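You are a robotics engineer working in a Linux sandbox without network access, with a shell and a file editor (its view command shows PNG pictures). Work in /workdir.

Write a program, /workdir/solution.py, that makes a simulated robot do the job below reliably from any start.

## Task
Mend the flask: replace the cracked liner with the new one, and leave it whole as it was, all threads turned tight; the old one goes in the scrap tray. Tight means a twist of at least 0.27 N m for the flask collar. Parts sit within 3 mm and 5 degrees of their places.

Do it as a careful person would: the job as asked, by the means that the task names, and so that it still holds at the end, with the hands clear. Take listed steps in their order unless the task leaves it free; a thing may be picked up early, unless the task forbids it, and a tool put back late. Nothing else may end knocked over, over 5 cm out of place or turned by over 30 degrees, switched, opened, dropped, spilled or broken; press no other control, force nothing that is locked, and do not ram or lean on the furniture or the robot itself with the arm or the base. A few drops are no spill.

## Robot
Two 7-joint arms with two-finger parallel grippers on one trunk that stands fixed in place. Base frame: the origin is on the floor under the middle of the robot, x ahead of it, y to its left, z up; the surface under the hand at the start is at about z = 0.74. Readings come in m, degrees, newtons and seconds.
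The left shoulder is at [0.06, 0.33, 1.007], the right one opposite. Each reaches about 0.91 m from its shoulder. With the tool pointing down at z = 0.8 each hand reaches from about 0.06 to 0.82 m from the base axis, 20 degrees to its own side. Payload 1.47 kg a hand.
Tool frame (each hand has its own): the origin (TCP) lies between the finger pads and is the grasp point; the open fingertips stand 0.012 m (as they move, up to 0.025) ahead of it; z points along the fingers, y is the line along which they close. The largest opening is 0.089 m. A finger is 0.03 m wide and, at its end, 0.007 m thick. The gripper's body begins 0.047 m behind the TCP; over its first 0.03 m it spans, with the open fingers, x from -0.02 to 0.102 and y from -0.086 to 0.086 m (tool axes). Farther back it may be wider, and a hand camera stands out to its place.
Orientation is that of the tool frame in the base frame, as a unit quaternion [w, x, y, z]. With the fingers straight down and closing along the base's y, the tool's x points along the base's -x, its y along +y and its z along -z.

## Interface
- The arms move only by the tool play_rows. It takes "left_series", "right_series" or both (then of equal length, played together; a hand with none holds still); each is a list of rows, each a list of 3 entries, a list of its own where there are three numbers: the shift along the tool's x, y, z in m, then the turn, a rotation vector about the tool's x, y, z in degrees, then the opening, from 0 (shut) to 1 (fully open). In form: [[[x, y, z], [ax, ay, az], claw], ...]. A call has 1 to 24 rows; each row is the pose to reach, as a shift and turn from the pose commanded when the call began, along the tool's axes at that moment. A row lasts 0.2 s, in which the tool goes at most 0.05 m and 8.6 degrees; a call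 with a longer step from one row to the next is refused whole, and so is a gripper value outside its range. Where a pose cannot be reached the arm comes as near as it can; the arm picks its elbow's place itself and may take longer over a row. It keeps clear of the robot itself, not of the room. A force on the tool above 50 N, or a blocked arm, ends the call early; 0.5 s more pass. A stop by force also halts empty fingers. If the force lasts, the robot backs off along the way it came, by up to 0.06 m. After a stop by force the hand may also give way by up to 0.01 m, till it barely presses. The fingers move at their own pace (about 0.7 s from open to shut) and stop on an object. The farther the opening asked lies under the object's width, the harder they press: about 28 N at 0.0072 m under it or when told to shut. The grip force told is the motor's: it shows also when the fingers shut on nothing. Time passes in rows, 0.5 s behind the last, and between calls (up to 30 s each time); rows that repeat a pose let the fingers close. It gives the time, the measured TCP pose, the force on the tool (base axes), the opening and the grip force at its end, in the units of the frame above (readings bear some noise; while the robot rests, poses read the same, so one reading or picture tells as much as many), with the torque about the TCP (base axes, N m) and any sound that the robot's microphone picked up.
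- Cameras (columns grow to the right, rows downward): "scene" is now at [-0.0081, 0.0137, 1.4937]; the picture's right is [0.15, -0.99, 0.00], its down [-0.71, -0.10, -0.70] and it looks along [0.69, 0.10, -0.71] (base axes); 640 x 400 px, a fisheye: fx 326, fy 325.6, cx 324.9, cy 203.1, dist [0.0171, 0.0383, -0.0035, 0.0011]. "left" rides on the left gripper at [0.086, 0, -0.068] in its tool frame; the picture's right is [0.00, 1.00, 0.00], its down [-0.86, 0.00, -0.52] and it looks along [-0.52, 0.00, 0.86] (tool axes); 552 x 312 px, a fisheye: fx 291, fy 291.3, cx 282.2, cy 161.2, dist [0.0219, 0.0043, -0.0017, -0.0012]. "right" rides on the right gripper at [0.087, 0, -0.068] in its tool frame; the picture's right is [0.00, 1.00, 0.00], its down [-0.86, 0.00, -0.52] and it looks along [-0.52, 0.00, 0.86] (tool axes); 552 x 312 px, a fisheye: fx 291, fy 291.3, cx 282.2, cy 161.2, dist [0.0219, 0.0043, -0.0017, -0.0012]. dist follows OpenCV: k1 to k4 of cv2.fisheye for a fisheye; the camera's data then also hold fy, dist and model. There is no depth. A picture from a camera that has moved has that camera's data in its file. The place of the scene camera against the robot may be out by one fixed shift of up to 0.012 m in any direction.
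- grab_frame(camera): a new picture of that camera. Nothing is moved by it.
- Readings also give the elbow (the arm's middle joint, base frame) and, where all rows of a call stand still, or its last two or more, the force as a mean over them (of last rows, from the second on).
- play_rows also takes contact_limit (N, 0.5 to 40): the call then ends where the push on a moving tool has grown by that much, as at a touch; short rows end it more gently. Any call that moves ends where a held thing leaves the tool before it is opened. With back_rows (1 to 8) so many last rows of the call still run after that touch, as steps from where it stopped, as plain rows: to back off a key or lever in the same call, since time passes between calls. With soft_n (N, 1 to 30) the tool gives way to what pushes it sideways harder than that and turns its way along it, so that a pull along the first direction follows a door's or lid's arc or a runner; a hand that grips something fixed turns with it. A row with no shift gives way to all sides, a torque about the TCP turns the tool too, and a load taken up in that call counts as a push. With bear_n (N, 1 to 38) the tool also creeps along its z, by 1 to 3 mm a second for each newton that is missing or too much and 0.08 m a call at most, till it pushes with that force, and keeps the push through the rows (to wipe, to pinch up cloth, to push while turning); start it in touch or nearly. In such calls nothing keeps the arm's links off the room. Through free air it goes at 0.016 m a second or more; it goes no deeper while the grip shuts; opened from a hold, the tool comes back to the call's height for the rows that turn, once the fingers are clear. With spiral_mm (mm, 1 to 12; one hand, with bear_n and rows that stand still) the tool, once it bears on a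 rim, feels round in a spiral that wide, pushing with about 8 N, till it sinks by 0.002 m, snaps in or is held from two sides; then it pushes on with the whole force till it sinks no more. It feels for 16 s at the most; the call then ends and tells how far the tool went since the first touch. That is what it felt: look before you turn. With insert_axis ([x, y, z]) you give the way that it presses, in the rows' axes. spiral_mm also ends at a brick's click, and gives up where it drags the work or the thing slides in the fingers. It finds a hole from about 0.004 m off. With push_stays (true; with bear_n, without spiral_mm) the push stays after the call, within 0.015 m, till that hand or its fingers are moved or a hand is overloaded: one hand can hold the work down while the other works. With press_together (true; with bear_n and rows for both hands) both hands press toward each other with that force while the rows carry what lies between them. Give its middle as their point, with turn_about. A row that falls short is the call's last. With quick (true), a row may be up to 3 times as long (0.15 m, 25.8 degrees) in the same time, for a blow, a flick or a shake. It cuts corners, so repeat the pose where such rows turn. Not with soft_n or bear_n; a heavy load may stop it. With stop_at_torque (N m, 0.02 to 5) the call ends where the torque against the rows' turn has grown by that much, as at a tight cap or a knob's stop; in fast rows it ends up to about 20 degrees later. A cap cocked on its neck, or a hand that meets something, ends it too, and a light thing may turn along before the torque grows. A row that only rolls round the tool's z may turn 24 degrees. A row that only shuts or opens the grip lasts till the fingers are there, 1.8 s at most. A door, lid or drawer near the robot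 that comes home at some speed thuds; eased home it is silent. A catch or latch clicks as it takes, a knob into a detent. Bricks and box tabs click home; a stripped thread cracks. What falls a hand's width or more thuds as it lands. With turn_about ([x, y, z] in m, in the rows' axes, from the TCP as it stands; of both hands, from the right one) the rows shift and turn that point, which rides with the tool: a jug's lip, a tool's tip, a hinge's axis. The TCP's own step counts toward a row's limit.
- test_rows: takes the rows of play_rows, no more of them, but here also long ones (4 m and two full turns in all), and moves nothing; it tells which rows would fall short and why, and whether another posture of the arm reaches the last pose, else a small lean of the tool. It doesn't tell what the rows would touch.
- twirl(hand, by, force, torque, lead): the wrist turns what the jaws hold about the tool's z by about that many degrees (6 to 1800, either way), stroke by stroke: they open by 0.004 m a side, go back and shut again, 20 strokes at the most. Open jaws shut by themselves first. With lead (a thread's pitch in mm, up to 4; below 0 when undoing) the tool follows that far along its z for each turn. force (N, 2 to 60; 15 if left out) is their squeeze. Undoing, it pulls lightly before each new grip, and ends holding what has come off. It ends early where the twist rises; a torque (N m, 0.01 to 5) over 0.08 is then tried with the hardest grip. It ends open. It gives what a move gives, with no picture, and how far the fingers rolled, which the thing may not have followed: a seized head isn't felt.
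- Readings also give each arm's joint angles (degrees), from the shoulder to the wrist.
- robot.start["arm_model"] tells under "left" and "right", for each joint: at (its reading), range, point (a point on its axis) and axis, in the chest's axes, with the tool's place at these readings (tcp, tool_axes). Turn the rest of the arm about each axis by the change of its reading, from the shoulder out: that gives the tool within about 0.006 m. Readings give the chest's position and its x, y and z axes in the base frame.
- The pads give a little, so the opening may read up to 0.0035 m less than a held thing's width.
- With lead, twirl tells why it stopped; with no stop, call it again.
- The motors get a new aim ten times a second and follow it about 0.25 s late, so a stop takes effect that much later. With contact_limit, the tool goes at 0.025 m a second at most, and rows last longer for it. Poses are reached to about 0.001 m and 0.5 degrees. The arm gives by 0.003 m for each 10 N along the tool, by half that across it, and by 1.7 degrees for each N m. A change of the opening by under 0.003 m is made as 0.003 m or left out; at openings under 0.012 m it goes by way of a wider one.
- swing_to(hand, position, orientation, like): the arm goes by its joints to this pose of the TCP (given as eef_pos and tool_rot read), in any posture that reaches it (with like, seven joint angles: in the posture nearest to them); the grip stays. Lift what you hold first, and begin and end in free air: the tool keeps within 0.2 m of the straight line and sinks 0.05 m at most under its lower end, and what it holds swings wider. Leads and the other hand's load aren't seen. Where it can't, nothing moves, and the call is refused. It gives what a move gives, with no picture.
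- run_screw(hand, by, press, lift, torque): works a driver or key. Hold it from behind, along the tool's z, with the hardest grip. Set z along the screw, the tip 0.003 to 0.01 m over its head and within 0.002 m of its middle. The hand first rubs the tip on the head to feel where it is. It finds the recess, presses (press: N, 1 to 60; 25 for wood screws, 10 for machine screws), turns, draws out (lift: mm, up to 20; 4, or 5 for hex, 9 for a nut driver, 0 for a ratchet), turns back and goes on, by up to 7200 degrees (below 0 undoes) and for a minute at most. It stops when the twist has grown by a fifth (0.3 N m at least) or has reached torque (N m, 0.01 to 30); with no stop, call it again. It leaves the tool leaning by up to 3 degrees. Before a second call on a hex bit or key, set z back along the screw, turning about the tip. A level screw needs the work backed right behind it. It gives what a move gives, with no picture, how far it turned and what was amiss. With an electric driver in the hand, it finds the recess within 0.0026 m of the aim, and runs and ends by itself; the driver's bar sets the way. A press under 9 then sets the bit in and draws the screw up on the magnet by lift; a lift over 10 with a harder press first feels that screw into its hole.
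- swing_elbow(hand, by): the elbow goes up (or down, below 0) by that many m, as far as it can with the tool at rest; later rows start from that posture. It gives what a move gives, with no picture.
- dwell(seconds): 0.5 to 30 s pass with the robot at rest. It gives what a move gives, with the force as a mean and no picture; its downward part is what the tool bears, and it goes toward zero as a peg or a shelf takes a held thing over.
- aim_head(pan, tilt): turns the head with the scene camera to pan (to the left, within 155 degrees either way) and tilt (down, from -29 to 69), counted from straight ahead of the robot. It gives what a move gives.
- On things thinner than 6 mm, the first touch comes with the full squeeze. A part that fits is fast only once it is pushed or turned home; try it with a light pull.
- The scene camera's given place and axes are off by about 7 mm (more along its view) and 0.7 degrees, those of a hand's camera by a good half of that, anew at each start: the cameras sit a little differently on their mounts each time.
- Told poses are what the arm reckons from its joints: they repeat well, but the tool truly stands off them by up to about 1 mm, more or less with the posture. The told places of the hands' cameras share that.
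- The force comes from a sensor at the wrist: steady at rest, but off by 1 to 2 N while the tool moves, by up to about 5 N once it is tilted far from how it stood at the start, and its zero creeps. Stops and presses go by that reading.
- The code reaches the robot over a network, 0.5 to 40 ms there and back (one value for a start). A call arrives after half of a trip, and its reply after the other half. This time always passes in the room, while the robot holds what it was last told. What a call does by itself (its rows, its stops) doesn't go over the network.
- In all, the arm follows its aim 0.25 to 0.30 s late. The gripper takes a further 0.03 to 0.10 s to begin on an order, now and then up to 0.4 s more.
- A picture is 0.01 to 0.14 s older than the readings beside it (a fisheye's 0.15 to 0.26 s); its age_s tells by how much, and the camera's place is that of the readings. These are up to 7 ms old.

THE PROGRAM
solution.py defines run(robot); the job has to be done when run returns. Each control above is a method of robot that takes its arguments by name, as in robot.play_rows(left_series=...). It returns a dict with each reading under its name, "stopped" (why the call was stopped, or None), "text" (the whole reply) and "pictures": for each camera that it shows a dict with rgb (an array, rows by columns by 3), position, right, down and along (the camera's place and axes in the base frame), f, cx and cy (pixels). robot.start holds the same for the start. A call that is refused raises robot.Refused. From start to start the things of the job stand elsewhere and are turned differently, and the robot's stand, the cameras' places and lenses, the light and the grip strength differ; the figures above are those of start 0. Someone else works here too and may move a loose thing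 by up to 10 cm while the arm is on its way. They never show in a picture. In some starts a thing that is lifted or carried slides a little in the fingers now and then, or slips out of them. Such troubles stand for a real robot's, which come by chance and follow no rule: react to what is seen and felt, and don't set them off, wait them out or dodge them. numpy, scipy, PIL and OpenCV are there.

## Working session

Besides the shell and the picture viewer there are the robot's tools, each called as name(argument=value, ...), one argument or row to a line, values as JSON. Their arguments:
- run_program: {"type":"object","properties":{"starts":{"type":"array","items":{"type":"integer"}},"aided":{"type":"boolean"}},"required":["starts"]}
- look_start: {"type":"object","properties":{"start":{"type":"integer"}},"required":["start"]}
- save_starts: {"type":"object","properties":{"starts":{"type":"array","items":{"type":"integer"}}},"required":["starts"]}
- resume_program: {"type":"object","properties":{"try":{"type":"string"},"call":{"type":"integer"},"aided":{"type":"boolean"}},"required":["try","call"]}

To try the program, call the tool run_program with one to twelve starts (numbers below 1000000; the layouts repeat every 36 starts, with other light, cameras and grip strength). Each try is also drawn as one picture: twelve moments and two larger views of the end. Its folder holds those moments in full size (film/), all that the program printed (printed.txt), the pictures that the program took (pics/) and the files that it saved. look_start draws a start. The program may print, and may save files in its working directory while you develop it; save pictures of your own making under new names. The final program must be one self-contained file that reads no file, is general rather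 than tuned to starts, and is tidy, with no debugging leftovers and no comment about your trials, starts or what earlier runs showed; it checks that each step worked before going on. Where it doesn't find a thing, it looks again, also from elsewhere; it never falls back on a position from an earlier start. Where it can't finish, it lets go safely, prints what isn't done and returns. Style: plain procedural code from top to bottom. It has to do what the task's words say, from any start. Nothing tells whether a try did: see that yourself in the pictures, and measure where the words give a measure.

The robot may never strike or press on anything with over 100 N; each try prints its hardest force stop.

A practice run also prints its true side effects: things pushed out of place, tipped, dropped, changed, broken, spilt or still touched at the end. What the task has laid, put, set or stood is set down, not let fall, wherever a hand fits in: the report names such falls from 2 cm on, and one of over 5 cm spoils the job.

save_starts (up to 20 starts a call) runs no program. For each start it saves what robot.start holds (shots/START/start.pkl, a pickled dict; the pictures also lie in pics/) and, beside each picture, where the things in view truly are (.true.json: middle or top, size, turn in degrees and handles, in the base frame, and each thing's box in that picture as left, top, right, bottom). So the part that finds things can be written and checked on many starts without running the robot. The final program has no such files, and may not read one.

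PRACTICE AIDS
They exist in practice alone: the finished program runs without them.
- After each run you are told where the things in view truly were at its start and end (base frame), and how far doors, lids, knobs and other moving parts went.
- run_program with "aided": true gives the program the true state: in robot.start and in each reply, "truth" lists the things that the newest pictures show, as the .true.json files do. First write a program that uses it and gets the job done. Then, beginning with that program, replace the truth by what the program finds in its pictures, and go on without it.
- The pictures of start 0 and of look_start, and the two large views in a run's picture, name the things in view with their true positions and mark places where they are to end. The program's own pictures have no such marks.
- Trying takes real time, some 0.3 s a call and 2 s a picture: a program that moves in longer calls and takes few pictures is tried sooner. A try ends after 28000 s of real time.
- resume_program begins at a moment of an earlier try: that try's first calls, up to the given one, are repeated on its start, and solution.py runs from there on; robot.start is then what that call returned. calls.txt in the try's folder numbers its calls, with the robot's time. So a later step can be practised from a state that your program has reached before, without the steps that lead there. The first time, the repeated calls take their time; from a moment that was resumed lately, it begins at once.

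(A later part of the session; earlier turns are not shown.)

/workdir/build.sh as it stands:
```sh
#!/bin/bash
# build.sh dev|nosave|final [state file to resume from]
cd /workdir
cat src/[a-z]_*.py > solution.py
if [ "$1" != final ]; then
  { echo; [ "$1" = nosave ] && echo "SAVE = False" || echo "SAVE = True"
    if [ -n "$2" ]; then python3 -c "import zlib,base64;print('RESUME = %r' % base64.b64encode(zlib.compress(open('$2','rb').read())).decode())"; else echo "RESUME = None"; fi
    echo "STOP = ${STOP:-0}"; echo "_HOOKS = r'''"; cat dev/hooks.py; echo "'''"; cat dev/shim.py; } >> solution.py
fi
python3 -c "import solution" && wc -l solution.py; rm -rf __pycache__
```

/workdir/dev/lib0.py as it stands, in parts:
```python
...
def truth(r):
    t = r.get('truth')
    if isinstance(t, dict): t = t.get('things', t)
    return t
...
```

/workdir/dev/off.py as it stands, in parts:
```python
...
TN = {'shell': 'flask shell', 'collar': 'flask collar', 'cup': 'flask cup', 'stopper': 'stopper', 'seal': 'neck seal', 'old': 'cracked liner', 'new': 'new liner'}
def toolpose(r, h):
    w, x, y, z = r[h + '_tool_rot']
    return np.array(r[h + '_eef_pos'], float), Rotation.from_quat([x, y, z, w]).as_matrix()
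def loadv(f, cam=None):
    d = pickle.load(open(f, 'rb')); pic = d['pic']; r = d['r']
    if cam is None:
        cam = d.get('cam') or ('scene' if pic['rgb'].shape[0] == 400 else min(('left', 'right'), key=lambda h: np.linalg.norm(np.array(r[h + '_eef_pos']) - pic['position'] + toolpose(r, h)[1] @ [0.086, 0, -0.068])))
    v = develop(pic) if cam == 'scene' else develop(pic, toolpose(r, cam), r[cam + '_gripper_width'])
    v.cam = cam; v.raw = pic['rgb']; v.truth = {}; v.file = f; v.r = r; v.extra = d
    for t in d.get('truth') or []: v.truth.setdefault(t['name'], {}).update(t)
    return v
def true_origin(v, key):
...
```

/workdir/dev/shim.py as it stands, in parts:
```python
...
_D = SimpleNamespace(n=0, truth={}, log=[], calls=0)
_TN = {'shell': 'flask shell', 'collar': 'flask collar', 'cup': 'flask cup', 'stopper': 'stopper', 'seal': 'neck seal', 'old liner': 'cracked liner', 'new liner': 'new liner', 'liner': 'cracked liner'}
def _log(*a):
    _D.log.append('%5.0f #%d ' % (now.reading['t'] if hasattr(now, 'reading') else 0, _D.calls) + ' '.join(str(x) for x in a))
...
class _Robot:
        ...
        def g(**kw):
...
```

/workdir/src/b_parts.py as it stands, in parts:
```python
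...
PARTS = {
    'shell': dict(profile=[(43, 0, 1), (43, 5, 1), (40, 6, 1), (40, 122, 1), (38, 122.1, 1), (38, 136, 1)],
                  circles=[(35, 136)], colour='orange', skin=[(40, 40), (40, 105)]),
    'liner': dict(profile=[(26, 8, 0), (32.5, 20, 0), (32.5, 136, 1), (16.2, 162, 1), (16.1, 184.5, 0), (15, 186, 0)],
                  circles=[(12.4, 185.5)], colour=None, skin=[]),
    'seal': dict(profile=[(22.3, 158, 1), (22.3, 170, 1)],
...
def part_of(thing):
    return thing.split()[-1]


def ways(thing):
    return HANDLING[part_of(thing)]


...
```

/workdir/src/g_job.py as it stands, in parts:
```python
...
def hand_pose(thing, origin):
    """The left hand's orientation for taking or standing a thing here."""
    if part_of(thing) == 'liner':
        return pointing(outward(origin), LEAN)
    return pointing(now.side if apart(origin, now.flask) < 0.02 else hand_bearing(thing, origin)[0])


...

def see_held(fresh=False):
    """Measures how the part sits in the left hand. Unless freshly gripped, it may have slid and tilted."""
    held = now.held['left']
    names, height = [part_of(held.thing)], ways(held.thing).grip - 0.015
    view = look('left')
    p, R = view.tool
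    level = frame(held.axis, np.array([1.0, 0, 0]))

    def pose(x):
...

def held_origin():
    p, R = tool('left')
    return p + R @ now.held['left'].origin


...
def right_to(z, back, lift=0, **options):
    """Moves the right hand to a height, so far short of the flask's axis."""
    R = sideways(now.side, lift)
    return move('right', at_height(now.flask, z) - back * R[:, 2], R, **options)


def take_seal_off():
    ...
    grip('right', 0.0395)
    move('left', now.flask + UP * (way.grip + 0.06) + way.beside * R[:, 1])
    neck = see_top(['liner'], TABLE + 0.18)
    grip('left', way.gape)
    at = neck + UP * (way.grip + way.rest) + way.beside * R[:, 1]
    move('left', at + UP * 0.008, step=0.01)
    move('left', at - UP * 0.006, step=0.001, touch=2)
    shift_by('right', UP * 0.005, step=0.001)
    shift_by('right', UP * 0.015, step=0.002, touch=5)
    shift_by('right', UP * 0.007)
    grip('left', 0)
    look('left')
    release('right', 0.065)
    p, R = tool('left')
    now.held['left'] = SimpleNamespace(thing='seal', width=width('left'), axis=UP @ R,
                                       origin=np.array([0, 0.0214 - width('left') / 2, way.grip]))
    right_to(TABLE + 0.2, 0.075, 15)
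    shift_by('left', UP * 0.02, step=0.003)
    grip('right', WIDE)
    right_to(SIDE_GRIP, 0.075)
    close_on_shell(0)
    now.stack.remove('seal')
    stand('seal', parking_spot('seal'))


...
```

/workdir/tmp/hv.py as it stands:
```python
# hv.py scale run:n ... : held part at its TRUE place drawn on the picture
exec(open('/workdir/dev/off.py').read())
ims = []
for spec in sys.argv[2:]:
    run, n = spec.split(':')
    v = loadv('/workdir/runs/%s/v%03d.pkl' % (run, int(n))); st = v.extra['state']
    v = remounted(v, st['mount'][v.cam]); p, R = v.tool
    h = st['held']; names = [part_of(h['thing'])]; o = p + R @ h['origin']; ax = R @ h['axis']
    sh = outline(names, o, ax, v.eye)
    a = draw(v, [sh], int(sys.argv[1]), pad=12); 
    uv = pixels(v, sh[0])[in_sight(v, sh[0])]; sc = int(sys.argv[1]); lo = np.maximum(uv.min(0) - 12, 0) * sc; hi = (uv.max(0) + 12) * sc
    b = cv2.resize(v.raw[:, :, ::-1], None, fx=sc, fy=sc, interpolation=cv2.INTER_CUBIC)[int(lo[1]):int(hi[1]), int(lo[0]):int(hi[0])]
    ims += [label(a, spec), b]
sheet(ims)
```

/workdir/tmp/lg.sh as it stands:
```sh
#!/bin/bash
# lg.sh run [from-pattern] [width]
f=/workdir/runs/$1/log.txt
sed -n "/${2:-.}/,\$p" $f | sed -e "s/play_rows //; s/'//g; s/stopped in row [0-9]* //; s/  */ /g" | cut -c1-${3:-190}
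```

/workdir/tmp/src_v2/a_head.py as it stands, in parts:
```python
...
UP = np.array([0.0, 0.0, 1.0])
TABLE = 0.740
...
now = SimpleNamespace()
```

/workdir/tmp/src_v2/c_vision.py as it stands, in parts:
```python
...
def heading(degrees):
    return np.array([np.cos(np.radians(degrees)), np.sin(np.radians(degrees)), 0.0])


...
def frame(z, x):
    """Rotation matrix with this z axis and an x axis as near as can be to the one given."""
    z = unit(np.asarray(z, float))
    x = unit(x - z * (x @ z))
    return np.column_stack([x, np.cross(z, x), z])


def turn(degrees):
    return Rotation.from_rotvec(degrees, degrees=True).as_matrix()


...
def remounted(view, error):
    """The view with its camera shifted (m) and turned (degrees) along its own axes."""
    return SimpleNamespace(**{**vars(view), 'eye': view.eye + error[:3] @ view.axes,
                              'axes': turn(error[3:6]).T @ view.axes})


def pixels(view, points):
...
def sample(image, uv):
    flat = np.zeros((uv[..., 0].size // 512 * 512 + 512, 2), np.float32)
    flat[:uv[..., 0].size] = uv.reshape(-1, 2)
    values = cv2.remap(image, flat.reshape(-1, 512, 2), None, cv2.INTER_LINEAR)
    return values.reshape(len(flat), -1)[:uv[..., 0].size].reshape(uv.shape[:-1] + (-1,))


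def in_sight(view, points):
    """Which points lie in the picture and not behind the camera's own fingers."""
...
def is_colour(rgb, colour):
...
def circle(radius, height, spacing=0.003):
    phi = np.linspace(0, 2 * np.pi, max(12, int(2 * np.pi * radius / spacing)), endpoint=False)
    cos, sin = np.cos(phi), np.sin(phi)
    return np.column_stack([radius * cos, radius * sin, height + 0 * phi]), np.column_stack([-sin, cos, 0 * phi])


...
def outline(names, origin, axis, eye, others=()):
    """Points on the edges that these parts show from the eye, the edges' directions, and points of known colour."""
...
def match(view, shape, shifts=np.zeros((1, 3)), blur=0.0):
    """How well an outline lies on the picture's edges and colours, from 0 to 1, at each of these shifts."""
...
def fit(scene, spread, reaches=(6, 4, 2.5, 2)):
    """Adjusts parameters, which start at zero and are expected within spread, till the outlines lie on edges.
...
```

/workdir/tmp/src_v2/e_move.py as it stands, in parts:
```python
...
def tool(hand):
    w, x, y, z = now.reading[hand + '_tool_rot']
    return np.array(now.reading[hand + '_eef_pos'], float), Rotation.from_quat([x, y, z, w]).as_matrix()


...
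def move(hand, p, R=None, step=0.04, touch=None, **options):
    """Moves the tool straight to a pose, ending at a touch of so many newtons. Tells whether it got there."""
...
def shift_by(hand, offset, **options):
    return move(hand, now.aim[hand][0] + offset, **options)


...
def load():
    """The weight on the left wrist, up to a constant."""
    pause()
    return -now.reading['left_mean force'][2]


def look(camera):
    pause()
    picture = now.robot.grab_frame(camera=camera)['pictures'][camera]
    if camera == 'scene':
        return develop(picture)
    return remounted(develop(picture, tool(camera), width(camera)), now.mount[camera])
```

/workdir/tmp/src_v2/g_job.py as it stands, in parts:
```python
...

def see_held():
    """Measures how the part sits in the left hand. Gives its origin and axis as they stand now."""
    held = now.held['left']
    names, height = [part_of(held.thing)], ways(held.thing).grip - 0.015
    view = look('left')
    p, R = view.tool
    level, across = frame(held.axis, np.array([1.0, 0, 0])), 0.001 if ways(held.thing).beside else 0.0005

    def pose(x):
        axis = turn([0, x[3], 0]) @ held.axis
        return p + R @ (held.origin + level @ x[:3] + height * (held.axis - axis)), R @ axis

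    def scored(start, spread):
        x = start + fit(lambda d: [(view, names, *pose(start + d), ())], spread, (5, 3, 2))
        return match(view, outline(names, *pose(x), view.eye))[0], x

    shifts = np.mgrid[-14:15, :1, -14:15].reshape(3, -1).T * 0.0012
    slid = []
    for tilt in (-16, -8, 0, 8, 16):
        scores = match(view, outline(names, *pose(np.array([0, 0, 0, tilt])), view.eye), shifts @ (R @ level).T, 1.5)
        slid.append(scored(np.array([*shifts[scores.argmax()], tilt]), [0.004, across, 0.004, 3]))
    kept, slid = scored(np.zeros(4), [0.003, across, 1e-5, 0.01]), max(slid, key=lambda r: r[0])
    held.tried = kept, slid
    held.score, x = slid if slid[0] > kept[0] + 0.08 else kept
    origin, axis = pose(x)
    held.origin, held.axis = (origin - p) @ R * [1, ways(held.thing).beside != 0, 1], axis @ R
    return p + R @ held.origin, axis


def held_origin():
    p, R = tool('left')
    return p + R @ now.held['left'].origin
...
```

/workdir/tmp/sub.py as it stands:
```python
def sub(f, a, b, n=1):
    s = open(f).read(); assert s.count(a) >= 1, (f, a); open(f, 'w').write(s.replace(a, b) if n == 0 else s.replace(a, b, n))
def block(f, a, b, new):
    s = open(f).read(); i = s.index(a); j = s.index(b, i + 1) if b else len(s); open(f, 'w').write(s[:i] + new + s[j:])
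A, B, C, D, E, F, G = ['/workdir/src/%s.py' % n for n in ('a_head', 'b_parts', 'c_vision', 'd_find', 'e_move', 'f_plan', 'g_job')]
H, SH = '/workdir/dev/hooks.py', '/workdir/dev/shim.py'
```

```bash
cd /workdir; tmp/lg.sh 045_start22 "put_on collar" 200 | head -42; echo; tmp/lg.sh 045_start20 "put_on new" 200 | grep -v -E "search|see_top|close_on" | head -44; tmp/lg.sh 045_start24 "put_on cup" 200 | head -6; grep -h "v41" runs/045_start25/log.txt | cut -c1-170
```

```text
 468 #243 == put_on collar
 474 #249 search v36 collar 1 0.01 [0.4368 0.3587 0.618 ] score 0.75 err [-0.2 0.7 -0. ] tilt 0
 480 #253 close_on True 0.0488 28.0 [ -4. -2. -1. 147. -0. 35. -90.] [-0.2, -0.4, 0.2]
 488 #259 held v37 collar kept 0.54 [ 1.2 -0.3 -0. 0. ] slid 0.63 [ 0. -0.4 -1.1 -0.4] SLID err [ 0.1 1.3 -0.7] tilt 0
 490 #261 touch [shift_by, sink] [0.4348, 0.08, 0.9582]
 494 #262 [lower_in, put_on] [the left tool went since the first touch: [0.0016, 0.005, 0.0008]] L [0.4362, 0.0844, 0.9526] w 0.0488 R [0.434, 0.0792, 0.8212]
 512 #263 touch [shift_by, sink] [0.4364, 0.0841, 0.9526]
 513 #263 lower_in True [3.7 2.8 9.3]
 513 #264 twirl [screw_tight, put_on] [fingers rolled: 950.0, strokes: 6] L [0.4361, 0.0841, 0.945] w 0.0716 R [0.4344, 0.0794, 0.8209]
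 578 #265 twirl [screw_tight, put_on] [fingers rolled: 109.0, strokes: 3, stopped: the twist at the wrist rose to the torque asked for] L [0.4364, 0.0831, 0.9448] w 0.0729 R [0.4343, 0.0792, 0.8209]
 606 #267 [stands_twist, screw_tight, put_on] [(left hand): the torque grew by the amount asked; the commanded pose is now the measured one] L [0.4361, 0.0831, 0.945] w 0.0475 R [0.4341, 0.0794, 0.820
 608 #268 twist True
 608 #268 q [ 18. -3. 15. 124. 3. 58. -52.]
 614 #273 touch [shift_by, press_top] [0.4343, 0.08, 0.9602]
 617 #273 press_top 1.6 [-0.1, -0.5, 1.1]
 620 #277 see_top v38 [collar] shift [2. 4.1 0. ] err [ 0.1 1.9 -1.3] tilt 1
 621 #279 placed collar err [ 0.1 1.9 -1.3] tilt 1 [0.863, 0.936]
 621 #279 == put_on stopper
 630 #285 search v40 stopper 1 0.01 [0.3798 0.2636 0.566 ] score 0.96 err [-0.2 1.6 0. ] tilt 0
 636 #289 close_on True 0.0389 27.9 [ 9. -5. 3. 158. 1. 27. 99.] [0.0, -0.5, 0.3]
 648 #296 held v41 stopper kept 0.55 [-1.3 -0. -0. 0. ] slid 0.57 [-1.8 -0.1 -0.7 -0.3] err [-0.3 0.8 -0.2] tilt 0
 649 #298 touch [shift_by, sink] [0.436, 0.0822, 0.9733]
 651 #299 [lower_in, put_on] [the left tool went since the first touch: [0.001, -0.0046, -0.005]] L [0.4377, 0.0764, 0.9643] w 0.0389 R [0.4351, 0.0775, 0.8207]
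 668 #300 touch [shift_by, sink] [0.4371, 0.0758, 0.9642]
 670 #300 lower_in True [ 0.5 -5.3 3. ]
 674 #305 touch [shift_by, press_top] [0.4355, 0.0818, 0.9792]
 679 #306 press_top 0.8 [-6.5, 4.2, 29.8]
 683 #310 placed stopper err [-1.9 6.9 -0.7] tilt 1 [0.914, 0.953]
 683 #310 == put_on cup
 689 #316 search v43 cup 1 0.01 [0.6406 0.1247 0.564 ] score 0.01 err [88.6 60.7 0. ] tilt 0
 691 #319 search v44 cup 1 0.13 [0.5524 0.0655 0.564 ] score 0.95 err [0.4 1.5 0. ] tilt 0
 698 #324 search v45 cup 1 0.01 [0.5524 0.0649 0.564 ] score 0.96 err [0.4 0.9 0. ] tilt 0
 704 #328 close_on True 0.0564 27.7 [ 28. 32. 0. 107. -1. 41. 20.] [0.2, -0.6, 0.0]
 714 #335 held v46 cup kept 0.89 [-0.9 -1. -0. 0. ] slid 0.90 [-1.2 -1. -1. -0.7] err [ 1.2 0.5 -0.3] tilt 0
 716 #337 touch [shift_by, sink] [0.4363, 0.0814, 0.968]
 718 #338 [lower_in, put_on] [the left tool went since the first touch: [0.0003, 0.0007, -0.0085], (left hand): it sank and bears again, or is held from two sides; the commanded pose is now the measur
 723 #339 touch [shift_by, sink] [0.4375, 0.0811, 0.9593]
 724 #339 lower_in False [ 1.9 -2.5 9.8]
 726 #342 held v47 cup kept 0.71 [-0.7 -1.2 0. 0. ] slid 0.88 [-0.9 -1.3 -0.5 10.8] SLID err [ 0.9 0.3 -1. ] tilt 12
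 728 #344 touch [shift_by, sink] [0.4344, 0.079, 0.9671]
 730 #345 [lower_in, put_on] [the left tool went since the first touch: [-0.0003, -0.0009, -0.0127], (left hand): it sank and bears again, or is held from two sides; the commanded pose is now the meas
 733 #346 touch [shift_by, sink] [0.4342, 0.0774, 0.9536]

 374 #183 == put_on new liner
 387 #195 held v29 new liner kept 0.69 [-0.7 -1.2 -0. -0. ] slid 0.69 [-0.7 -1.2 -0. -0. ] err [ 1. -0. -0.3] tilt 0
 395 #201 held v30 new liner kept 0.72 [ 0.3 -0.9 -0. -0. ] slid 0.73 [ 0.8 -0.7 0.6 -0.2] err [ 1.7 -0.8 -0.3] tilt 0
 402 #204 touch [move, shift_by] [0.4193, 0.0522, 0.9496]
 405 #205 [lower_in, put_on] [the left tool went since the first touch: [-0.0038, -0.0024, 0.0005]] L [0.4165, 0.0494, 0.9322] w 0.0326 R [0.4148, 0.0497, 0.8205]
 424 #206 touch [shift_by, sink] [0.4165, 0.0493, 0.9322]
 424 #206 lower_in True [ 0.8 -0.7 0.4]
 431 #211 touch [shift_by, press_top] [0.4189, 0.0526, 0.9519]
 434 #211 press_top 0.7 [-0.1, -0.2, 0.1]
 439 #217 placed new liner err [ 0.6 0.9 -0.7] tilt 1 [0.748, 0.927]
 439 #217 == put_on seal
 463 #234 held v34 seal kept 0.72 [ 1.3 0.7 -0. 0. ] slid 0.73 [ 0.9 0.5 -0.8 0.5] err [-0.1 -1.8 0.1] tilt 0
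 465 #236 touch [shift_by, sink] [0.43, 0.0416, 0.9516]
 466 #236 lower_in True [ 1.9 -1.2 24.1]
 470 #241 touch [shift_by, press_top] [0.4179, 0.0513, 0.9339]
 473 #241 press_top -0.1 [0.1, -0.1, -0.1]
 476 #245 placed seal err [-2.5 0.3 0.3] tilt 0 [0.897, 0.91]
 476 #245 == put_on collar
 496 #261 held v37 collar kept 0.62 [ 1.1 1. -0. -0. ] slid 0.67 [-0.1 1.1 -1.3 -0.4] err [-2.3 -1.4 0.6] tilt 0
 498 #263 touch [shift_by, sink] [0.4186, 0.0517, 0.9587]
 502 #264 [lower_in, put_on] [the left tool went since the first touch: [-0.0022, -0.0009, -0.0069], (left hand): it sank and bears again, or is held from two sides; the commanded pose is now the meas
 508 #265 touch [shift_by, sink] [0.4166, 0.0507, 0.9518]
 509 #265 lower_in True [-0.4 0.7 9.2]
 509 #266 twirl [screw_tight, put_on] [fingers rolled: 960.0, strokes: 6] L [0.4179, 0.0524, 0.9462] w 0.0724 R [0.4154, 0.0498, 0.8197]
 575 #267 twirl [screw_tight, put_on] [fingers rolled: 110.0, strokes: 3, stopped: the twist at the wrist rose to the torque asked for] L [0.4187, 0.0521, 0.9456] w 0.0717 R [0.4158, 0.0494, 0.8197]
 601 #269 [stands_twist, screw_tight, put_on] [(left hand): the torque grew by the amount asked; the commanded pose is now the measured one] L [0.4185, 0.0521, 0.9458] w 0.0473 R [0.4157, 0.0495, 0.81
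 604 #270 twist True
 604 #270 q [ 20. -2. 18. 122. -0. 59. -46.]
 609 #275 touch [shift_by, press_top] [0.4179, 0.052, 0.9592]
 612 #275 press_top 0.6 [0.1, -0.4, 0.4]
 616 #281 placed collar err [ 0.2 -1.8 0. ] tilt 0 [0.862, 0.934]
 616 #281 == put_on stopper
 642 #298 held v41 stopper kept 0.66 [ 2.1 0.8 -0. 0. ] slid 0.77 [ 2. 0.7 -1.3 -9.5] SLID err [-0. 0.2 -1.3] tilt 0
 643 #300 touch [shift_by, sink] [0.4217, 0.054, 0.9712]
 645 #301 [lower_in, put_on] [the left tool went since the first touch: [0.0069, 0.0025, -0.0065]] L [0.4288, 0.0561, 0.9648] w 0.0391 R [0.4173, 0.0492, 0.8203]
 663 #302 touch [shift_by, sink] [0.4285, 0.0562, 0.9647]
 664 #302 lower_in True [3.3 3.9 3.5]
 668 #307 touch [shift_by, press_top] [0.4193, 0.0511, 0.9835]
 673 #308 press_top 1.2 [-9.1, 2.4, 30.8]
 676 #312 placed stopper err [-4.8 -0.8 -0.7] tilt 1 [0.914, 0.953]
 676 #312 == put_on cup
 704 #329 held v44 cup kept 0.86 [ 1.5 0. -0. -0. ] slid 0.88 [ 1.3 0. -0.4 -0.2] err [-0.8 -1.3 -0.5] tilt 0
 705 #331 touch [shift_by, sink] [0.4206, 0.0511, 0.9675]
 708 #332 [lower_in, put_on] [the left tool went since the first touch: [-0.0048, 0.0008, -0.0007]] L [0.4159, 0.0524, 0.9494] w 0.0564 R [0.4146, 0.049, 0.8199]
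 620 #306 == put_on cup
 629 #312 search v43 cup 1 0.01 [0.3604 0.254 0.564 ] score 0.01 err [ 50.4 -48. 0. ] tilt 0
 631 #315 search v44 cup 1 0.13 [0.3099 0.3023 0.564 ] score 0.98 err [-0.1 0.3 0. ] tilt 0
 640 #320 search v45 cup 1 0.01 [0.3095 0.3026 0.564 ] score 0.93 err [-0.5 0.6 0. ] tilt 0
 646 #324 close_on True 0.0564 27.2 [ 9. -16. -3. 173. -2. 24. -89.] [0.6, 0.2, -0.1]
 653 #330 held v46 cup kept 0.86 [ 1. 0.1 -0. -0. ] slid 0.88 [ 0.7 0.1 -0.6 -0.5] err [-0.7 0.5 0.1] tilt 0
  601 #291    held v41 stopper kept 0.60 [ 0.7 -0.6 -0.   0. ] slid 0.68 [ -2.    0.5  -4.4 -10.9] SLID err [ 3.1  3.8 -4. ] tilt 0
```

```bash
cd /workdir; cat > tmp/slides.py <<'EOF'
exec(open('/workdir/dev/off.py').read())
for d in sorted(sum([glob.glob('/workdir/runs/%s_start*' % r) for r in sys.argv[1:]], [])):
    out = []; last = None
    for f in sorted(glob.glob(d + '/v*.pkl')):
        x = pickle.load(open(f, 'rb'))
        if x['who'][1] != 'see_held' or not x['truth']: continue
        h = x['state']['held']; k = {'old liner': 'old', 'new liner': 'new'}.get(h['thing'], h['thing'])
        v = SimpleNamespace(truth={})
        for t in x['truth']: v.truth.setdefault(t['name'], {}).update(t)
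        o = true_origin(v, k)
        if o is None: continue
        p, R = toolpose(x['r'], 'left'); pr = np.array(PARTS[part_of(h['thing'])]['profile']); mid = (pr[0, 1] + pr[-1, 1]) / 2000
        e = (o + UP * mid - (p + R @ (h['origin'] + mid * h['axis']))) @ frame(UP, R[:, 0]) * 1000
        tilt = v.truth[TN[k]].get('tilt')
        if np.linalg.norm(e) > 3.8 or tilt > 2: out.append('%s %s %s t%s' % (f[-8:-4], h['thing'], np.round(e).astype(int), tilt))
    if out: print(d.split('/')[-1], ' | '.join(out))
EOF
python3 tmp/slides.py 024 025 030 031 037 042 045; python3 tmp/hv.py 2 045_start23:30 045_start25:41 045_start20:41 045_start22:37 045_start22:46 045_start20:34
```

```text
042_start11 v020 stopper [1 0 3] t12
042_start3 v019 stopper [ 1  1 -7] t0 | v020 stopper [-1  0  1] t14
042_start4 v019 stopper [ 1  0 -5] t0 | v022 collar [-1  0 -4] t1
045_start16 v023 seal [-1 -2  1] t13 | v024 seal [-2 -1 -9] t19
045_start22 v047 cup [-1  0  0] t12 | v048 cup [1 0 0] t6
045_start24 v041 stopper [ 1  0 -9] t0
```

View /workdir/tmp/m.png

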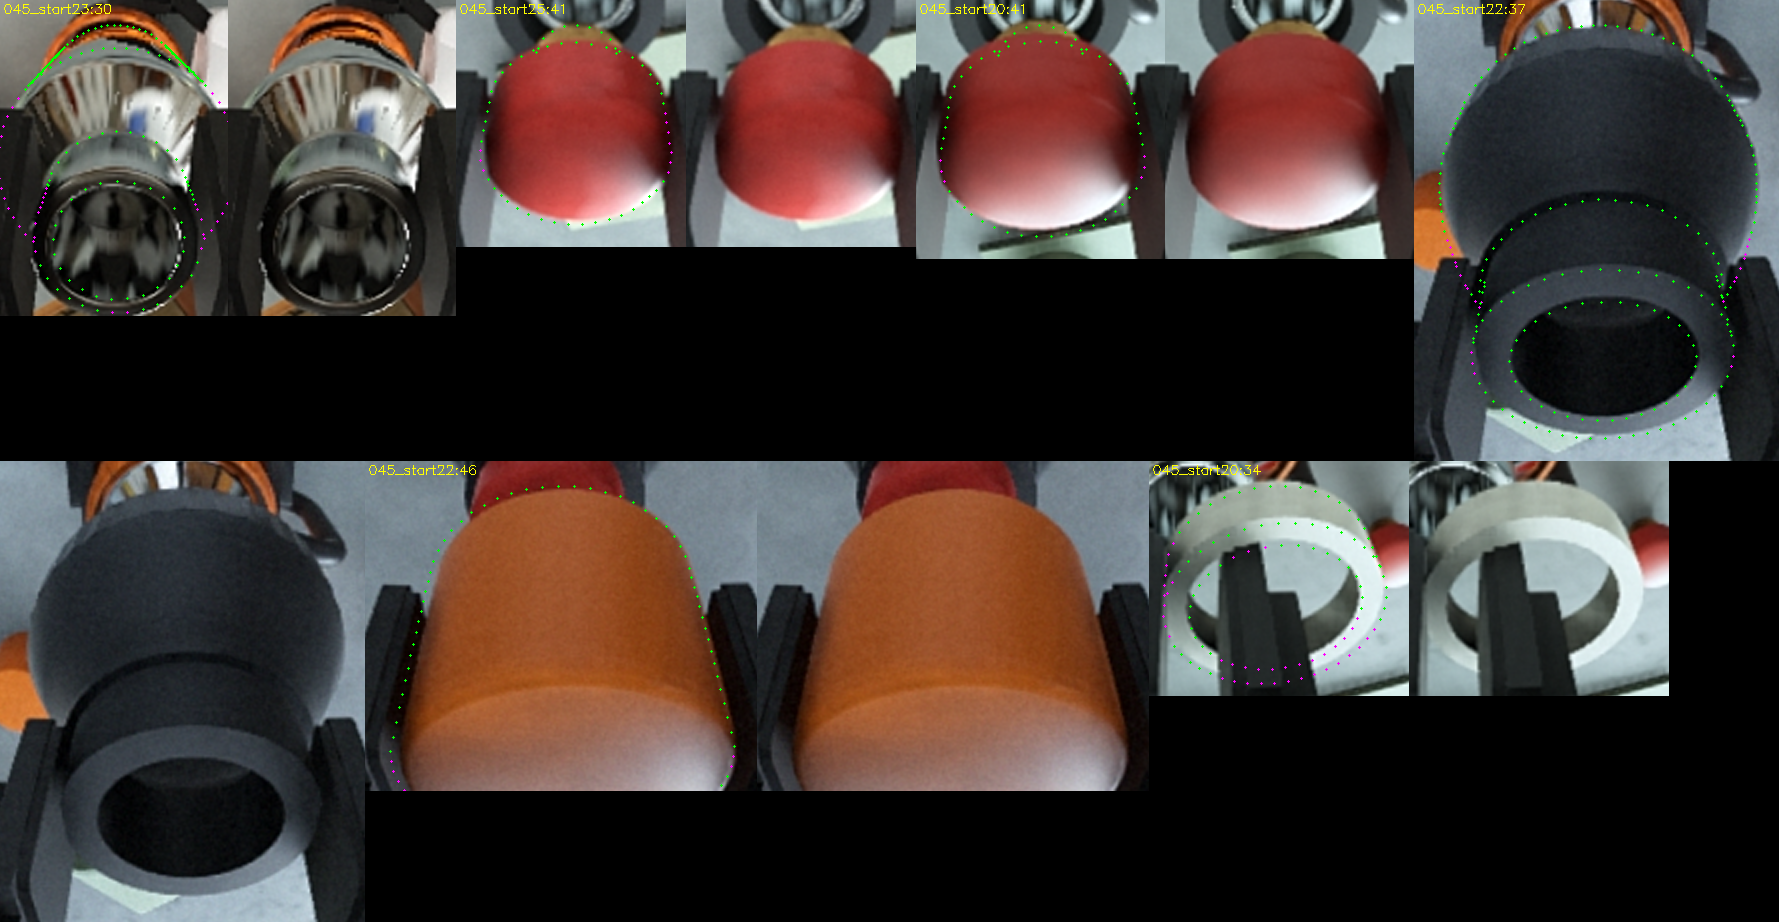

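```bash
cd /workdir
cat > tmp/ed.py <<'EOF'
exec(open('/workdir/tmp/sub.py').read())
sub(G, "    shift_by('right', UP * 0.015, step=0.002, touch=5)\n    shift_by('right', UP * 0.007)\n", "    shift_by('right', UP * 0.016, step=0.002, touch=5)\n")
sub(G, "right_to(TABLE + 0.2, 0.075, 15)", "right_to(TABLE + 0.194, 0.075, 15)")
sub(G, "    if part_of(thing) == 'liner':\n        see_held(fresh=True)\n", "")
block(G, "def see_held", "def held_origin", '''def see_held():
    """Measures how the part sits in the left hand. A slide, and more so a tilt, has to show clearly to be believed."""
    held = now.held['left']
    names, height = [part_of(held.thing)], ways(held.thing).grip - 0.015
    view = look('left')
    p, R = view.tool
    level = frame(held.axis, np.array([1.0, 0, 0]))

    def pose(x):
        axis = turn([0, x[3], 0]) @ held.axis
        return p + R @ (held.origin + level @ x[:3] + height * (held.axis - axis)), R @ axis

    def scored(start, spread, doubt):
        x = start + fit(lambda d: [(view, names, *pose(start + d), ())], spread, (5, 3, 2))
        return match(view, outline(names, *pose(x), view.eye))[0] - doubt, x

    shifts = np.mgrid[-8:9, :1, -15:6].reshape(3, -1).T * 0.0012
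    guesses = [scored(np.zeros(4), [0.003, 0.001, 1e-5, 0.01], 0)]
    for tilt in (0, -16, -8, 8, 16):
        shape = outline(names, *pose(np.array([0, 0, 0, tilt])), view.eye)
        best = match(view, shape, shifts @ (R @ level).T, 1.5).argmax()
        guesses.append(scored(np.array([*shifts[best], tilt]), [0.004, 0.001, 0.004, 3 if tilt else 0.01], 0.22 if tilt else 0.07))
    score, x = max(guesses, key=lambda g: g[0])
    held.tried = guesses[0], max(guesses[1:], key=lambda g: g[0])
    held.score = score
    origin, axis = pose(x)
    held.origin, held.axis = (origin - p) @ R * [1, ways(held.thing).beside != 0, 1], axis @ R
    return p + R @ held.origin, axis


''')
EOF
python3 tmp/ed.py; cp dev/hooks.py tmp/hooks_base.py; cat >> dev/hooks.py <<'EOF'
_lower = lower_in
def lower_in(thing):
    way = ways(thing); p0, R0 = now.aim['left']
    still = [[[0, 0, 0], [0, 0, 0], 0]]
    for k, (off, deg) in enumerate([(0.0015, 0), (0.003, 130), (0.003, 250), (0.005, 40)]):
        for m in ('bear', 'soft', 'softrows'):
            move('left', p0 + off * heading(deg), R0, step=0.01)
            shift_by('left', -UP * (way.entry + 0.004 - way.rest + 0.003), step=0.003, touch=3)
            z0 = held_origin()[2] - TABLE; a = tool('left')[0]; r0 = tool('right')[0]; t0 = now.reading['t']
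            if z0 > way.rest + 0.002:
                if m == 'bear': now.reading = now.robot.play_rows(left_series=still * 10, bear_n=8)
                elif m == 'soft': now.reading = now.robot.play_rows(left_series=still * 12, bear_n=8, soft_n=1.5)
                else: now.reading = now.robot.play_rows(left_series=[[[0, 0, (z0 - way.rest) * j / 12], [0, 0, 0], 0] for j in range(1, 13)], soft_n=2, contact_limit=15)
            f = now.reading['left_force']; dt = now.reading['t'] - t0
            look('left'); now.aim['left'] = tool('left')
            _log('XP', thing, off, deg, m, 'touch %.1f end %.1f' % (z0 * 1000, (held_origin()[2] - TABLE) * 1000), 'moved', np.round((tool('left')[0] - a)[:2] * 1000, 1), 'R', np.round((tool('right')[0] - r0) * 1000, 1), 'F', f, 'turn %.1f' % np.degrees(Rotation.from_matrix(R0.T @ tool('left')[1]).magnitude()), 'tilt', _D.truth.get(_TN[thing], {}).get('tilt'), _D.truth.get(_TN['shell'], {}).get('tilt'), 'dt %.0f' % dt)
            shift_by('left', UP * (p0[2] - now.aim['left'][0][2]), step=0.004)
            if z0 <= way.rest + 0.002: break
    move('left', p0, R0)
    return _lower(thing)
EOF
STOP=14 ./build.sh dev runs/045_start22/state_243.pkl; cp tmp/hooks_base.py dev/hooks.py
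```

```text
1276 solution.py
```

resume_program(
  try="045_start22",
  call=243,
  aided=true,
)

```text
start 22: the program ran to its end; ended at 1160 s after 379 calls; force stops 0; side effects: wj shell is still touched; picture: runs/046_start22/film.png
truly, at the start (base frame, m): flask shell middle [0.681, -0.036, 0.808], turned -85.0 degrees; new liner middle [0.649, 0.314, 0.838], turned 106.0 degrees; flask cup middle [0.683, -0.058, 0.939], turned -85.0 degrees; flask collar middle [0.683, -0.058, 0.898], turned -85.0 degrees; scrap tray top [0.599, -0.225, 0.744], turned -93.0 degrees; soap bar middle [0.44, -0.36, 0.751], turned -97.0 degrees; scrap tray middle [0.599, -0.225, 0.755], turned -93.0 degrees
truly, at the end (base frame, m): flask shell middle [0.427, 0.088, 0.808], turned -56.0 degrees; flask cup middle [0.438, 0.07, 0.939], turned -142.0 degrees; flask collar middle [0.439, 0.069, 0.898], turned -40.0 degrees; cracked liner middle [0.555, 0.478, 0.829], turned -9.0 degrees; scrap tray top [0.599, -0.225, 0.744], turned -93.0 degrees; flask board middle [0.659, 0.306, 0.754], turned -91.0 degrees; scrap tray middle [0.599, -0.225, 0.755], turned -93.0 degrees; soap bar middle [0.44, -0.36, 0.751], turned -97.0 degrees
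```

```bash
cd /workdir; tmp/lg.sh 046_start22 . 190 | grep -E "XP|==|held|placed|REFUSED|Error|Stuck|Lost" | cut -d' ' -f4-
```

```text
== put_on collar
held v37 collar kept 0.59 [ 1.3 -0.5 -0. -0. ] slid 0.53 [ 0.7 -0.6 -0.5 -0. ] err [ 0.1 -0.2 -0.2] tilt 0
XP collar 0.0015 0 bear touch 15.9 end 15.2 moved [ 0.8 -0.4] R [ 0.3 -0.1 0. ] F [-1.0, 0.7, 7.0] turn 0.4 tilt 3 0 dt 3
XP collar 0.0015 0 soft touch 15.7 end 15.3 moved [-0.1 -0.1] R [ 0.3 -0.1 0. ] F [-1.1, -1.0, 8.0] turn 0.6 tilt 3 0 dt 3
XP collar 0.0015 0 softrows touch 15.5 end 15.6 moved [-0.5 -0.1] R [-0.2 -0.3 0.1] F [-0.9, -0.7, 4.1] turn 0.3 tilt 2 0 dt 3
XP collar 0.003 130 bear touch 16.3 end 16.0 moved [ 0. -0.2] R [ 0.1 -0.1 0. ] F [-0.4, -0.2, 7.1] turn 0.4 tilt 2 0 dt 2
XP collar 0.003 130 soft touch 16.0 end 16.1 moved [0.7 0.8] R [ 0.1 -0.1 0. ] F [-0.8, -0.2, 7.1] turn 0.4 tilt 2 0 dt 3
XP collar 0.003 130 softrows touch 15.9 end 15.9 moved [-1. 0.6] R [ 0. -0.1 0. ] F [0.9, -0.2, 4.4] turn 0.5 tilt 1 0 dt 3
XP collar 0.003 250 bear touch 16.0 end 15.7 moved [-0.3 0.1] R [-0.1 0. -0.2] F [0.6, -0.7, 6.6] turn 0.3 tilt 1 0 dt 2
XP collar 0.003 250 soft touch 15.7 end 15.2 moved [ 0. -0.4] R [ 0. -0.1 0. ] F [-1.2, 0.5, 8.0] turn 0.4 tilt 2 0 dt 3
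XP collar 0.003 250 softrows touch 14.9 end 14.5 moved [0.1 0.5] R [ 0.3 -0.3 0.1] F [0.8, -0.6, 2.2] turn 0.4 tilt 1 0 dt 3
XP collar 0.005 40 bear touch 15.5 end 15.5 moved [ 0.7 -0.7] R [ 0.1 -0.1 0. ] F [-2.1, -0.5, 8.2] turn 0.5 tilt 2 0 dt 3
XP collar 0.005 40 soft touch 15.5 end 15.5 moved [-0.1 0.9] R [0. 0. 0.] F [-0.2, -0.7, 6.2] turn 0.5 tilt 2 0 dt 3
XP collar 0.005 40 softrows touch 15.7 end 15.6 moved [-0.1 0.3] R [0. 0. 0.] F [-0.3, -0.1, 5.2] turn 0.4 tilt 1 0 dt 3
[lower_in, lower_in, put_on] [the left tool went since the first touch: [0.0, -0.0018, -0.007], (left hand): it sank and bears again, or is held from two sides; the commanded pose 
placed collar err [-0.3 1.3 -0.3] tilt 0 [0.863, 0.934]
== put_on stopper
held v53 stopper kept 0.52 [-1.1 -0.7 -0. -0. ] slid 0.46 [-1.6 -0.8 -0.7 -0. ] err [0.3 0.1 0.4] tilt 0
XP stopper 0.0015 0 bear touch 11.9 end 11.9 moved [0.5 0. ] R [0.1 0. 0. ] F [-0.9, -0.1, 7.8] turn 0.4 tilt 1 0 dt 3
XP stopper 0.0015 0 soft touch 11.6 end 11.5 moved [ 0.5 -0.2] R [0.1 0. 0. ] F [-1.2, -0.1, 7.8] turn 0.4 tilt 3 0 dt 3
XP stopper 0.0015 0 softrows touch 11.6 end 11.6 moved [-0.1 -0.2] R [ 0. -0.2 -0.1] F [-0.4, -1.0, 4.1] turn 0.5 tilt 3 0 dt 3
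XP stopper 0.003 130 bear touch 12.4 end 12.2 moved [ 0.2 -0.7] R [ 0. -0.1 0. ] F [-1.7, 0.9, 8.6] turn 0.3 tilt 2 0 dt 3
XP stopper 0.003 130 soft touch 12.1 end 12.0 moved [0.5 0.1] R [ 0.1 -0.1 0. ] F [-0.8, 1.0, 11.7] turn 0.4 tilt 1 0 dt 3
XP stopper 0.003 130 softrows touch 11.9 end 12.0 moved [-0.1 -0.5] R [ 0.2 -0.2 0.1] F [0.3, 0.3, 4.5] turn 0.5 tilt 0 0 dt 3
XP stopper 0.003 250 bear touch 7.4 end 7.4 moved [ 0. -0.1] R [ 0.1 -0.1 0.1] F [-0.1, -0.3, 0.1] turn 0.2 tilt 1 0 dt 0
XP stopper 0.005 40 bear touch 12.0 end 11.9 moved [ 0.3 -0.2] R [ 0. -0.1 -0.1] F [-2.7, -0.6, 8.3] turn 0.2 tilt 0 0 dt 3
XP stopper 0.005 40 soft touch 19.0 end 12.1 moved [-0.8 -1.1] R [0. 0. 0.] F [-1.6, -1.1, 8.2] turn 0.4 tilt 0 0 dt 3
XP stopper 0.005 40 softrows touch 12.2 end 12.1 moved [ 0. -0.1] R [0. 0. 0.] F [-1.0, -0.6, 4.0] turn 0.6 tilt 1 0 dt 3
[lower_in, lower_in, put_on] [the left tool went since the first touch: [-0.0015, -0.0022, -0.0119], (left hand): it sank and bears again, or is held from two sides; the commanded 
placed stopper err [-0.5 3.2 -0. ] tilt 0 [0.914, 0.952]
== put_on cup
held v68 cup kept 0.89 [-0.4 -1.6 -0. -0. ] slid 0.50 [-2.8 -1.2 -4.2 8. ] err [ 0.8 0. -0.3] tilt 0
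XP cup 0.0015 0 bear touch 0.5 end 0.3 moved [0.1 0.4] R [0. 0.3 0.1] F [-1.0, -0.7, 1.1] turn 0.4 tilt 0 0 dt 0
XP cup 0.003 130 bear touch 18.1 end 17.6 moved [ 1. -0.9] R [ 0.4 -0.2 -0.1] F [-1.3, 1.6, 9.1] turn 1.1 tilt 1 0 dt 3
XP cup 0.003 130 soft touch 18.0 end 17.7 moved [0.3 0. ] R [ 0.2 -0.5 0. ] F [0.7, 0.0, 8.0] turn 0.4 tilt 0 0 dt 3
XP cup 0.003 130 softrows touch 17.9 end 17.6 moved [ 0.2 -1.2] R [ 0.2 -0.3 0. ] F [-0.1, -0.4, 0.6] turn 0.2 tilt 1 0 dt 2
XP cup 0.003 250 bear touch 17.4 end 10.9 moved [0.2 0. ] R [-0.3 0. 0.2] F [1.8, -0.6, 0.4] turn 0.2 tilt 9 0 dt 2
XP cup 0.003 250 soft touch 16.5 end 7.3 moved [2.6 0.4] R [ 0.3 -0.5 0.1] F [0.8, -0.5, 8.1] turn 0.4 tilt 8 0 dt 3
XP cup 0.003 250 softrows touch 18.4 end 7.9 moved [3.4 0.2] R [ 0.1 -0.2 0. ] F [0.0, -0.2, 12.7] turn 0.5 tilt 10 0 dt 3
XP cup 0.005 40 bear touch 21.4 end 16.7 moved [1.5 0.3] R [ 0.3 -0.5 -0.2] F [-0.7, 0.8, 7.6] turn 0.4 tilt 2 0 dt 2
XP cup 0.005 40 soft touch 17.0 end 16.4 moved [0.3 0. ] R [ 0.3 -0.2 0. ] F [-0.7, -0.6, 7.1] turn 0.7 tilt 3 0 dt 3
XP cup 0.005 40 softrows touch 16.8 end 16.7 moved [ 0.6 -0.2] R [ 0.1 -0.1 0. ] F [-0.1, -0.7, 0.2] turn 0.5 tilt 3 0 dt 2
[lower_in, lower_in, put_on] [the left tool went since the first touch: [0.0023, -0.0014, -0.0105], (left hand): it sank and bears again, or is held from two sides; the commanded 
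held v79 cup kept 0.75 [-0.8 -1.5 -0. 0. ] slid 0.61 [ 0.4 -1. 1.9 0. ] err [ 1.1 0.1 -1.4] tilt 8
XP cup 0.0015 0 bear touch 19.2 end 16.4 moved [-0.1 -0.4] R [0. 0. 0.] F [-0.7, 0.1, 5.6] turn 3.1 tilt 5 0 dt 3
XP cup 0.0015 0 soft touch 16.7 end 15.8 moved [ 0.2 -0.2] R [ 0.1 -0.1 0. ] F [-1.2, 0.7, 8.3] turn 0.6 tilt 1 0 dt 3
XP cup 0.0015 0 softrows touch 16.3 end 16.1 moved [ 0.2 -0.8] R [0.3 0. 0.2] F [0.0, -0.4, 0.9] turn 0.7 tilt 2 0 dt 2
XP cup 0.003 130 bear touch 16.1 end 16.1 moved [ 0.4 -0.6] R [ 0.9 -0.5 0. ] F [0.4, -1.1, 6.9] turn 0.5 tilt 2 0 dt 2
XP cup 0.003 130 soft touch 32.5 end 15.9 moved [ 1.2 -0.9] R [ 0.3 -0.3 0. ] F [-1.2, -1.0, 7.9] turn 0.5 tilt 2 0 dt 3
XP cup 0.003 130 softrows touch 20.1 end 16.3 moved [ 0.8 -1.5] R [ 0.2 -0.9 -0.5] F [0.6, -1.0, 1.2] turn 0.1 tilt 1 0 dt 2
XP cup 0.003 250 bear touch 16.3 end 16.0 moved [0.9 0. ] R [ 0.2 -0.1 0. ] F [-2.6, 0.1, 8.4] turn 0.6 tilt 2 0 dt 2
XP cup 0.003 250 soft touch 16.3 end 16.0 moved [ 0.2 -0.1] R [ 0.6 -0.1 0.1] F [-0.1, 0.5, 8.4] turn 0.1 tilt 1 0 dt 3
XP cup 0.003 250 softrows touch 16.3 end 16.1 moved [ 0.3 -0.1] R [ 0.3 -0.4 0. ] F [0.1, -0.6, 0.5] turn 0.4 tilt 1 0 dt 2
XP cup 0.005 40 bear touch 16.8 end 16.0 moved [ 0.9 -0.6] R [ 0.1 -0.4 -0.3] F [-1.5, -1.2, 7.5] turn 0.5 tilt 3 0 dt 2
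XP cup 0.005 40 soft touch 32.1 end 16.0 moved [ 0.4 -1.4] R [ 0.1 -0.1 -0.1] F [-0.8, -1.4, 7.9] turn 0.2 tilt 2 0 dt 3
XP cup 0.005 40 softrows touch 32.4 end 15.6 moved [ 0.5 -1.9] R [ 0.1 -0.1 -0.1] F [-0.1, -0.8, 1.2] turn 0.7 tilt 3 0 dt 3
[lower_in, lower_in, put_on] [the left tool went since the first touch: [0.0032, -0.0053, -0.0182], (left hand): it sank and bears again, or is held from two sides; the commanded 
placed cup err [-3. 6.3 0. ] tilt 0 [0.916, 0.962]
```

```bash
cd /workdir; cp -r src tmp/src_v3
python3 - <<'EOF'
exec(open('/workdir/dev/off.py').read())
rows = {}
for f in sorted(glob.glob('/workdir/runs/045_start*/v*.pkl')):
    d = pickle.load(open(f, 'rb'))
    if d['cam'] != 'left' or d['who'][1] not in ('locate', 'see_held', 'look_down'): continue
    v = loadv(f); v = remounted(v, d['state']['mount']['left']); med = np.median(v.rgb.reshape(-1, 3), axis=0)
    for key, (r, h) in dict(seal=(20, 170), cup=(12, 222), stopper=(10, 212), collar=(33, 160)).items():
        o = true_origin(v, key)
        if o is None or o[2] > 0.7: continue
        P = o + circle(r / 1000, h / 1000)[0]; ok = in_sight(v, P)
        if ok.mean() < 0.5: continue
        c = np.median(sample(v.rgb, pixels(v, P))[ok], axis=0); rows.setdefault(key, []).append([*c, *(c / med), is_colour(sample(v.rgb, pixels(v, P))[ok], PARTS[key]['colour']).mean()])
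    t = v.truth.get('flask board')
    if t and 'centre' in t:
        P = np.array(t['centre']) + circle(0.05, -0.005)[0]; ok = in_sight(v, P)
        if ok.mean() > 0.8: c = np.median(sample(v.rgb, pixels(v, P))[ok], axis=0); rows.setdefault('board', []).append([*c, *(c / med), 0])
    rows.setdefault('median', []).append([*med, 1, 1, 1, 0])
for k, r in rows.items():
    r = np.array(r); print(k, len(r), np.percentile(r, [3, 50, 97], axis=0).round(2).tolist(), 'r/g rel', np.percentile(r[:, 3] / r[:, 4], [3, 50, 97]).round(2))
EOF
grep -h "search" runs/04[25]_start*/log.txt | awk '{k=$5" "$6" "$7; for(i=1;i<=NF;i++) if($i=="score") s[k]=s[k]" "$(i+1)} END{for(k in s) print k":"s[k]}' | python3 -c "
import sys,numpy as np
for l in sys.stdin:
    k,v=l.split(':'); v=np.array(v.split(),float); print(k,len(v),np.percentile(v,[0,10,50,100]).round(2))"
```

```text
median 232 [[93.75, 96.44, 92.35, 1.0, 1.0, 1.0, 0.0], [128.08, 134.72, 129.95, 1.0, 1.0, 1.0, 0.0], [176.11, 180.37, 184.11, 1.0, 1.0, 1.0, 0.0]] r/g rel [1. 1. 1.]
board 76 [[84.68, 83.15, 33.78, 0.72, 0.6, 0.23, 0.0], [131.52, 147.59, 128.02, 1.09, 1.09, 0.96, 0.0], [195.24, 215.04, 210.73, 1.38, 1.46, 1.38, 0.0]] r/g rel [0.91 0.94 1.74]
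cup 69 [[30.03, 32.36, 19.12, 0.3, 0.27, 0.16, 0.0], [210.07, 116.54, 38.89, 1.62, 0.85, 0.29, 1.0], [245.8, 210.11, 211.93, 2.1, 1.42, 1.34, 1.0]] r/g rel [1.06 1.87 2.33]
stopper 45 [[90.0, 23.48, 21.09, 0.63, 0.16, 0.16, 0.37], [210.78, 64.02, 47.39, 1.48, 0.45, 0.37, 0.9], [241.56, 190.02, 187.68, 1.95, 1.23, 1.3, 1.0]] r/g rel [1.25 3.35 4.37]
collar 28 [[22.64, 27.65, 26.16, 0.2, 0.2, 0.19, 0.59], [32.78, 35.02, 38.18, 0.27, 0.27, 0.29, 0.91], [65.17, 74.65, 78.46, 0.45, 0.47, 0.48, 1.0]] r/g rel [0.93 0.98 1.04]
seal 33 [[149.37, 147.69, 135.94, 1.12, 1.04, 0.99, 0.61], [190.96, 193.94, 196.01, 1.48, 1.39, 1.35, 1.0], [248.59, 248.27, 247.83, 1.96, 1.84, 1.88, 1.0]] r/g rel [1.02 1.06 1.1 ]
seal 1 0.01 13 [0.88 0.89 0.92 0.97]
liner 1 0.01 30 [0.16 0.48 0.64 0.77]
cup 1 0.45 24 [0.73 0.76 0.78 0.85]
stopper 1 0.01 7 [0.92 0.93 0.95 0.97]
liner 1 0.13 2 [0.53 0.54 0.56 0.59]
liner 4 0.28 24 [0.41 0.48 0.56 0.68]
cup 1 0.01 9 [0.01 0.01 0.96 0.97]
cup 1 0.02 240 [0.38 0.57 0.69 0.88]
collar 1 0.01 12 [0.68 0.73 0.74 0.81]
cup 1 0.03 72 [0.26 0.69 0.78 0.91]
cup 1 0.13 2 [0.95 0.95 0.96 0.98]
cup 1 0.005 31 [0.11 0.17 0.29 0.4 ]
```

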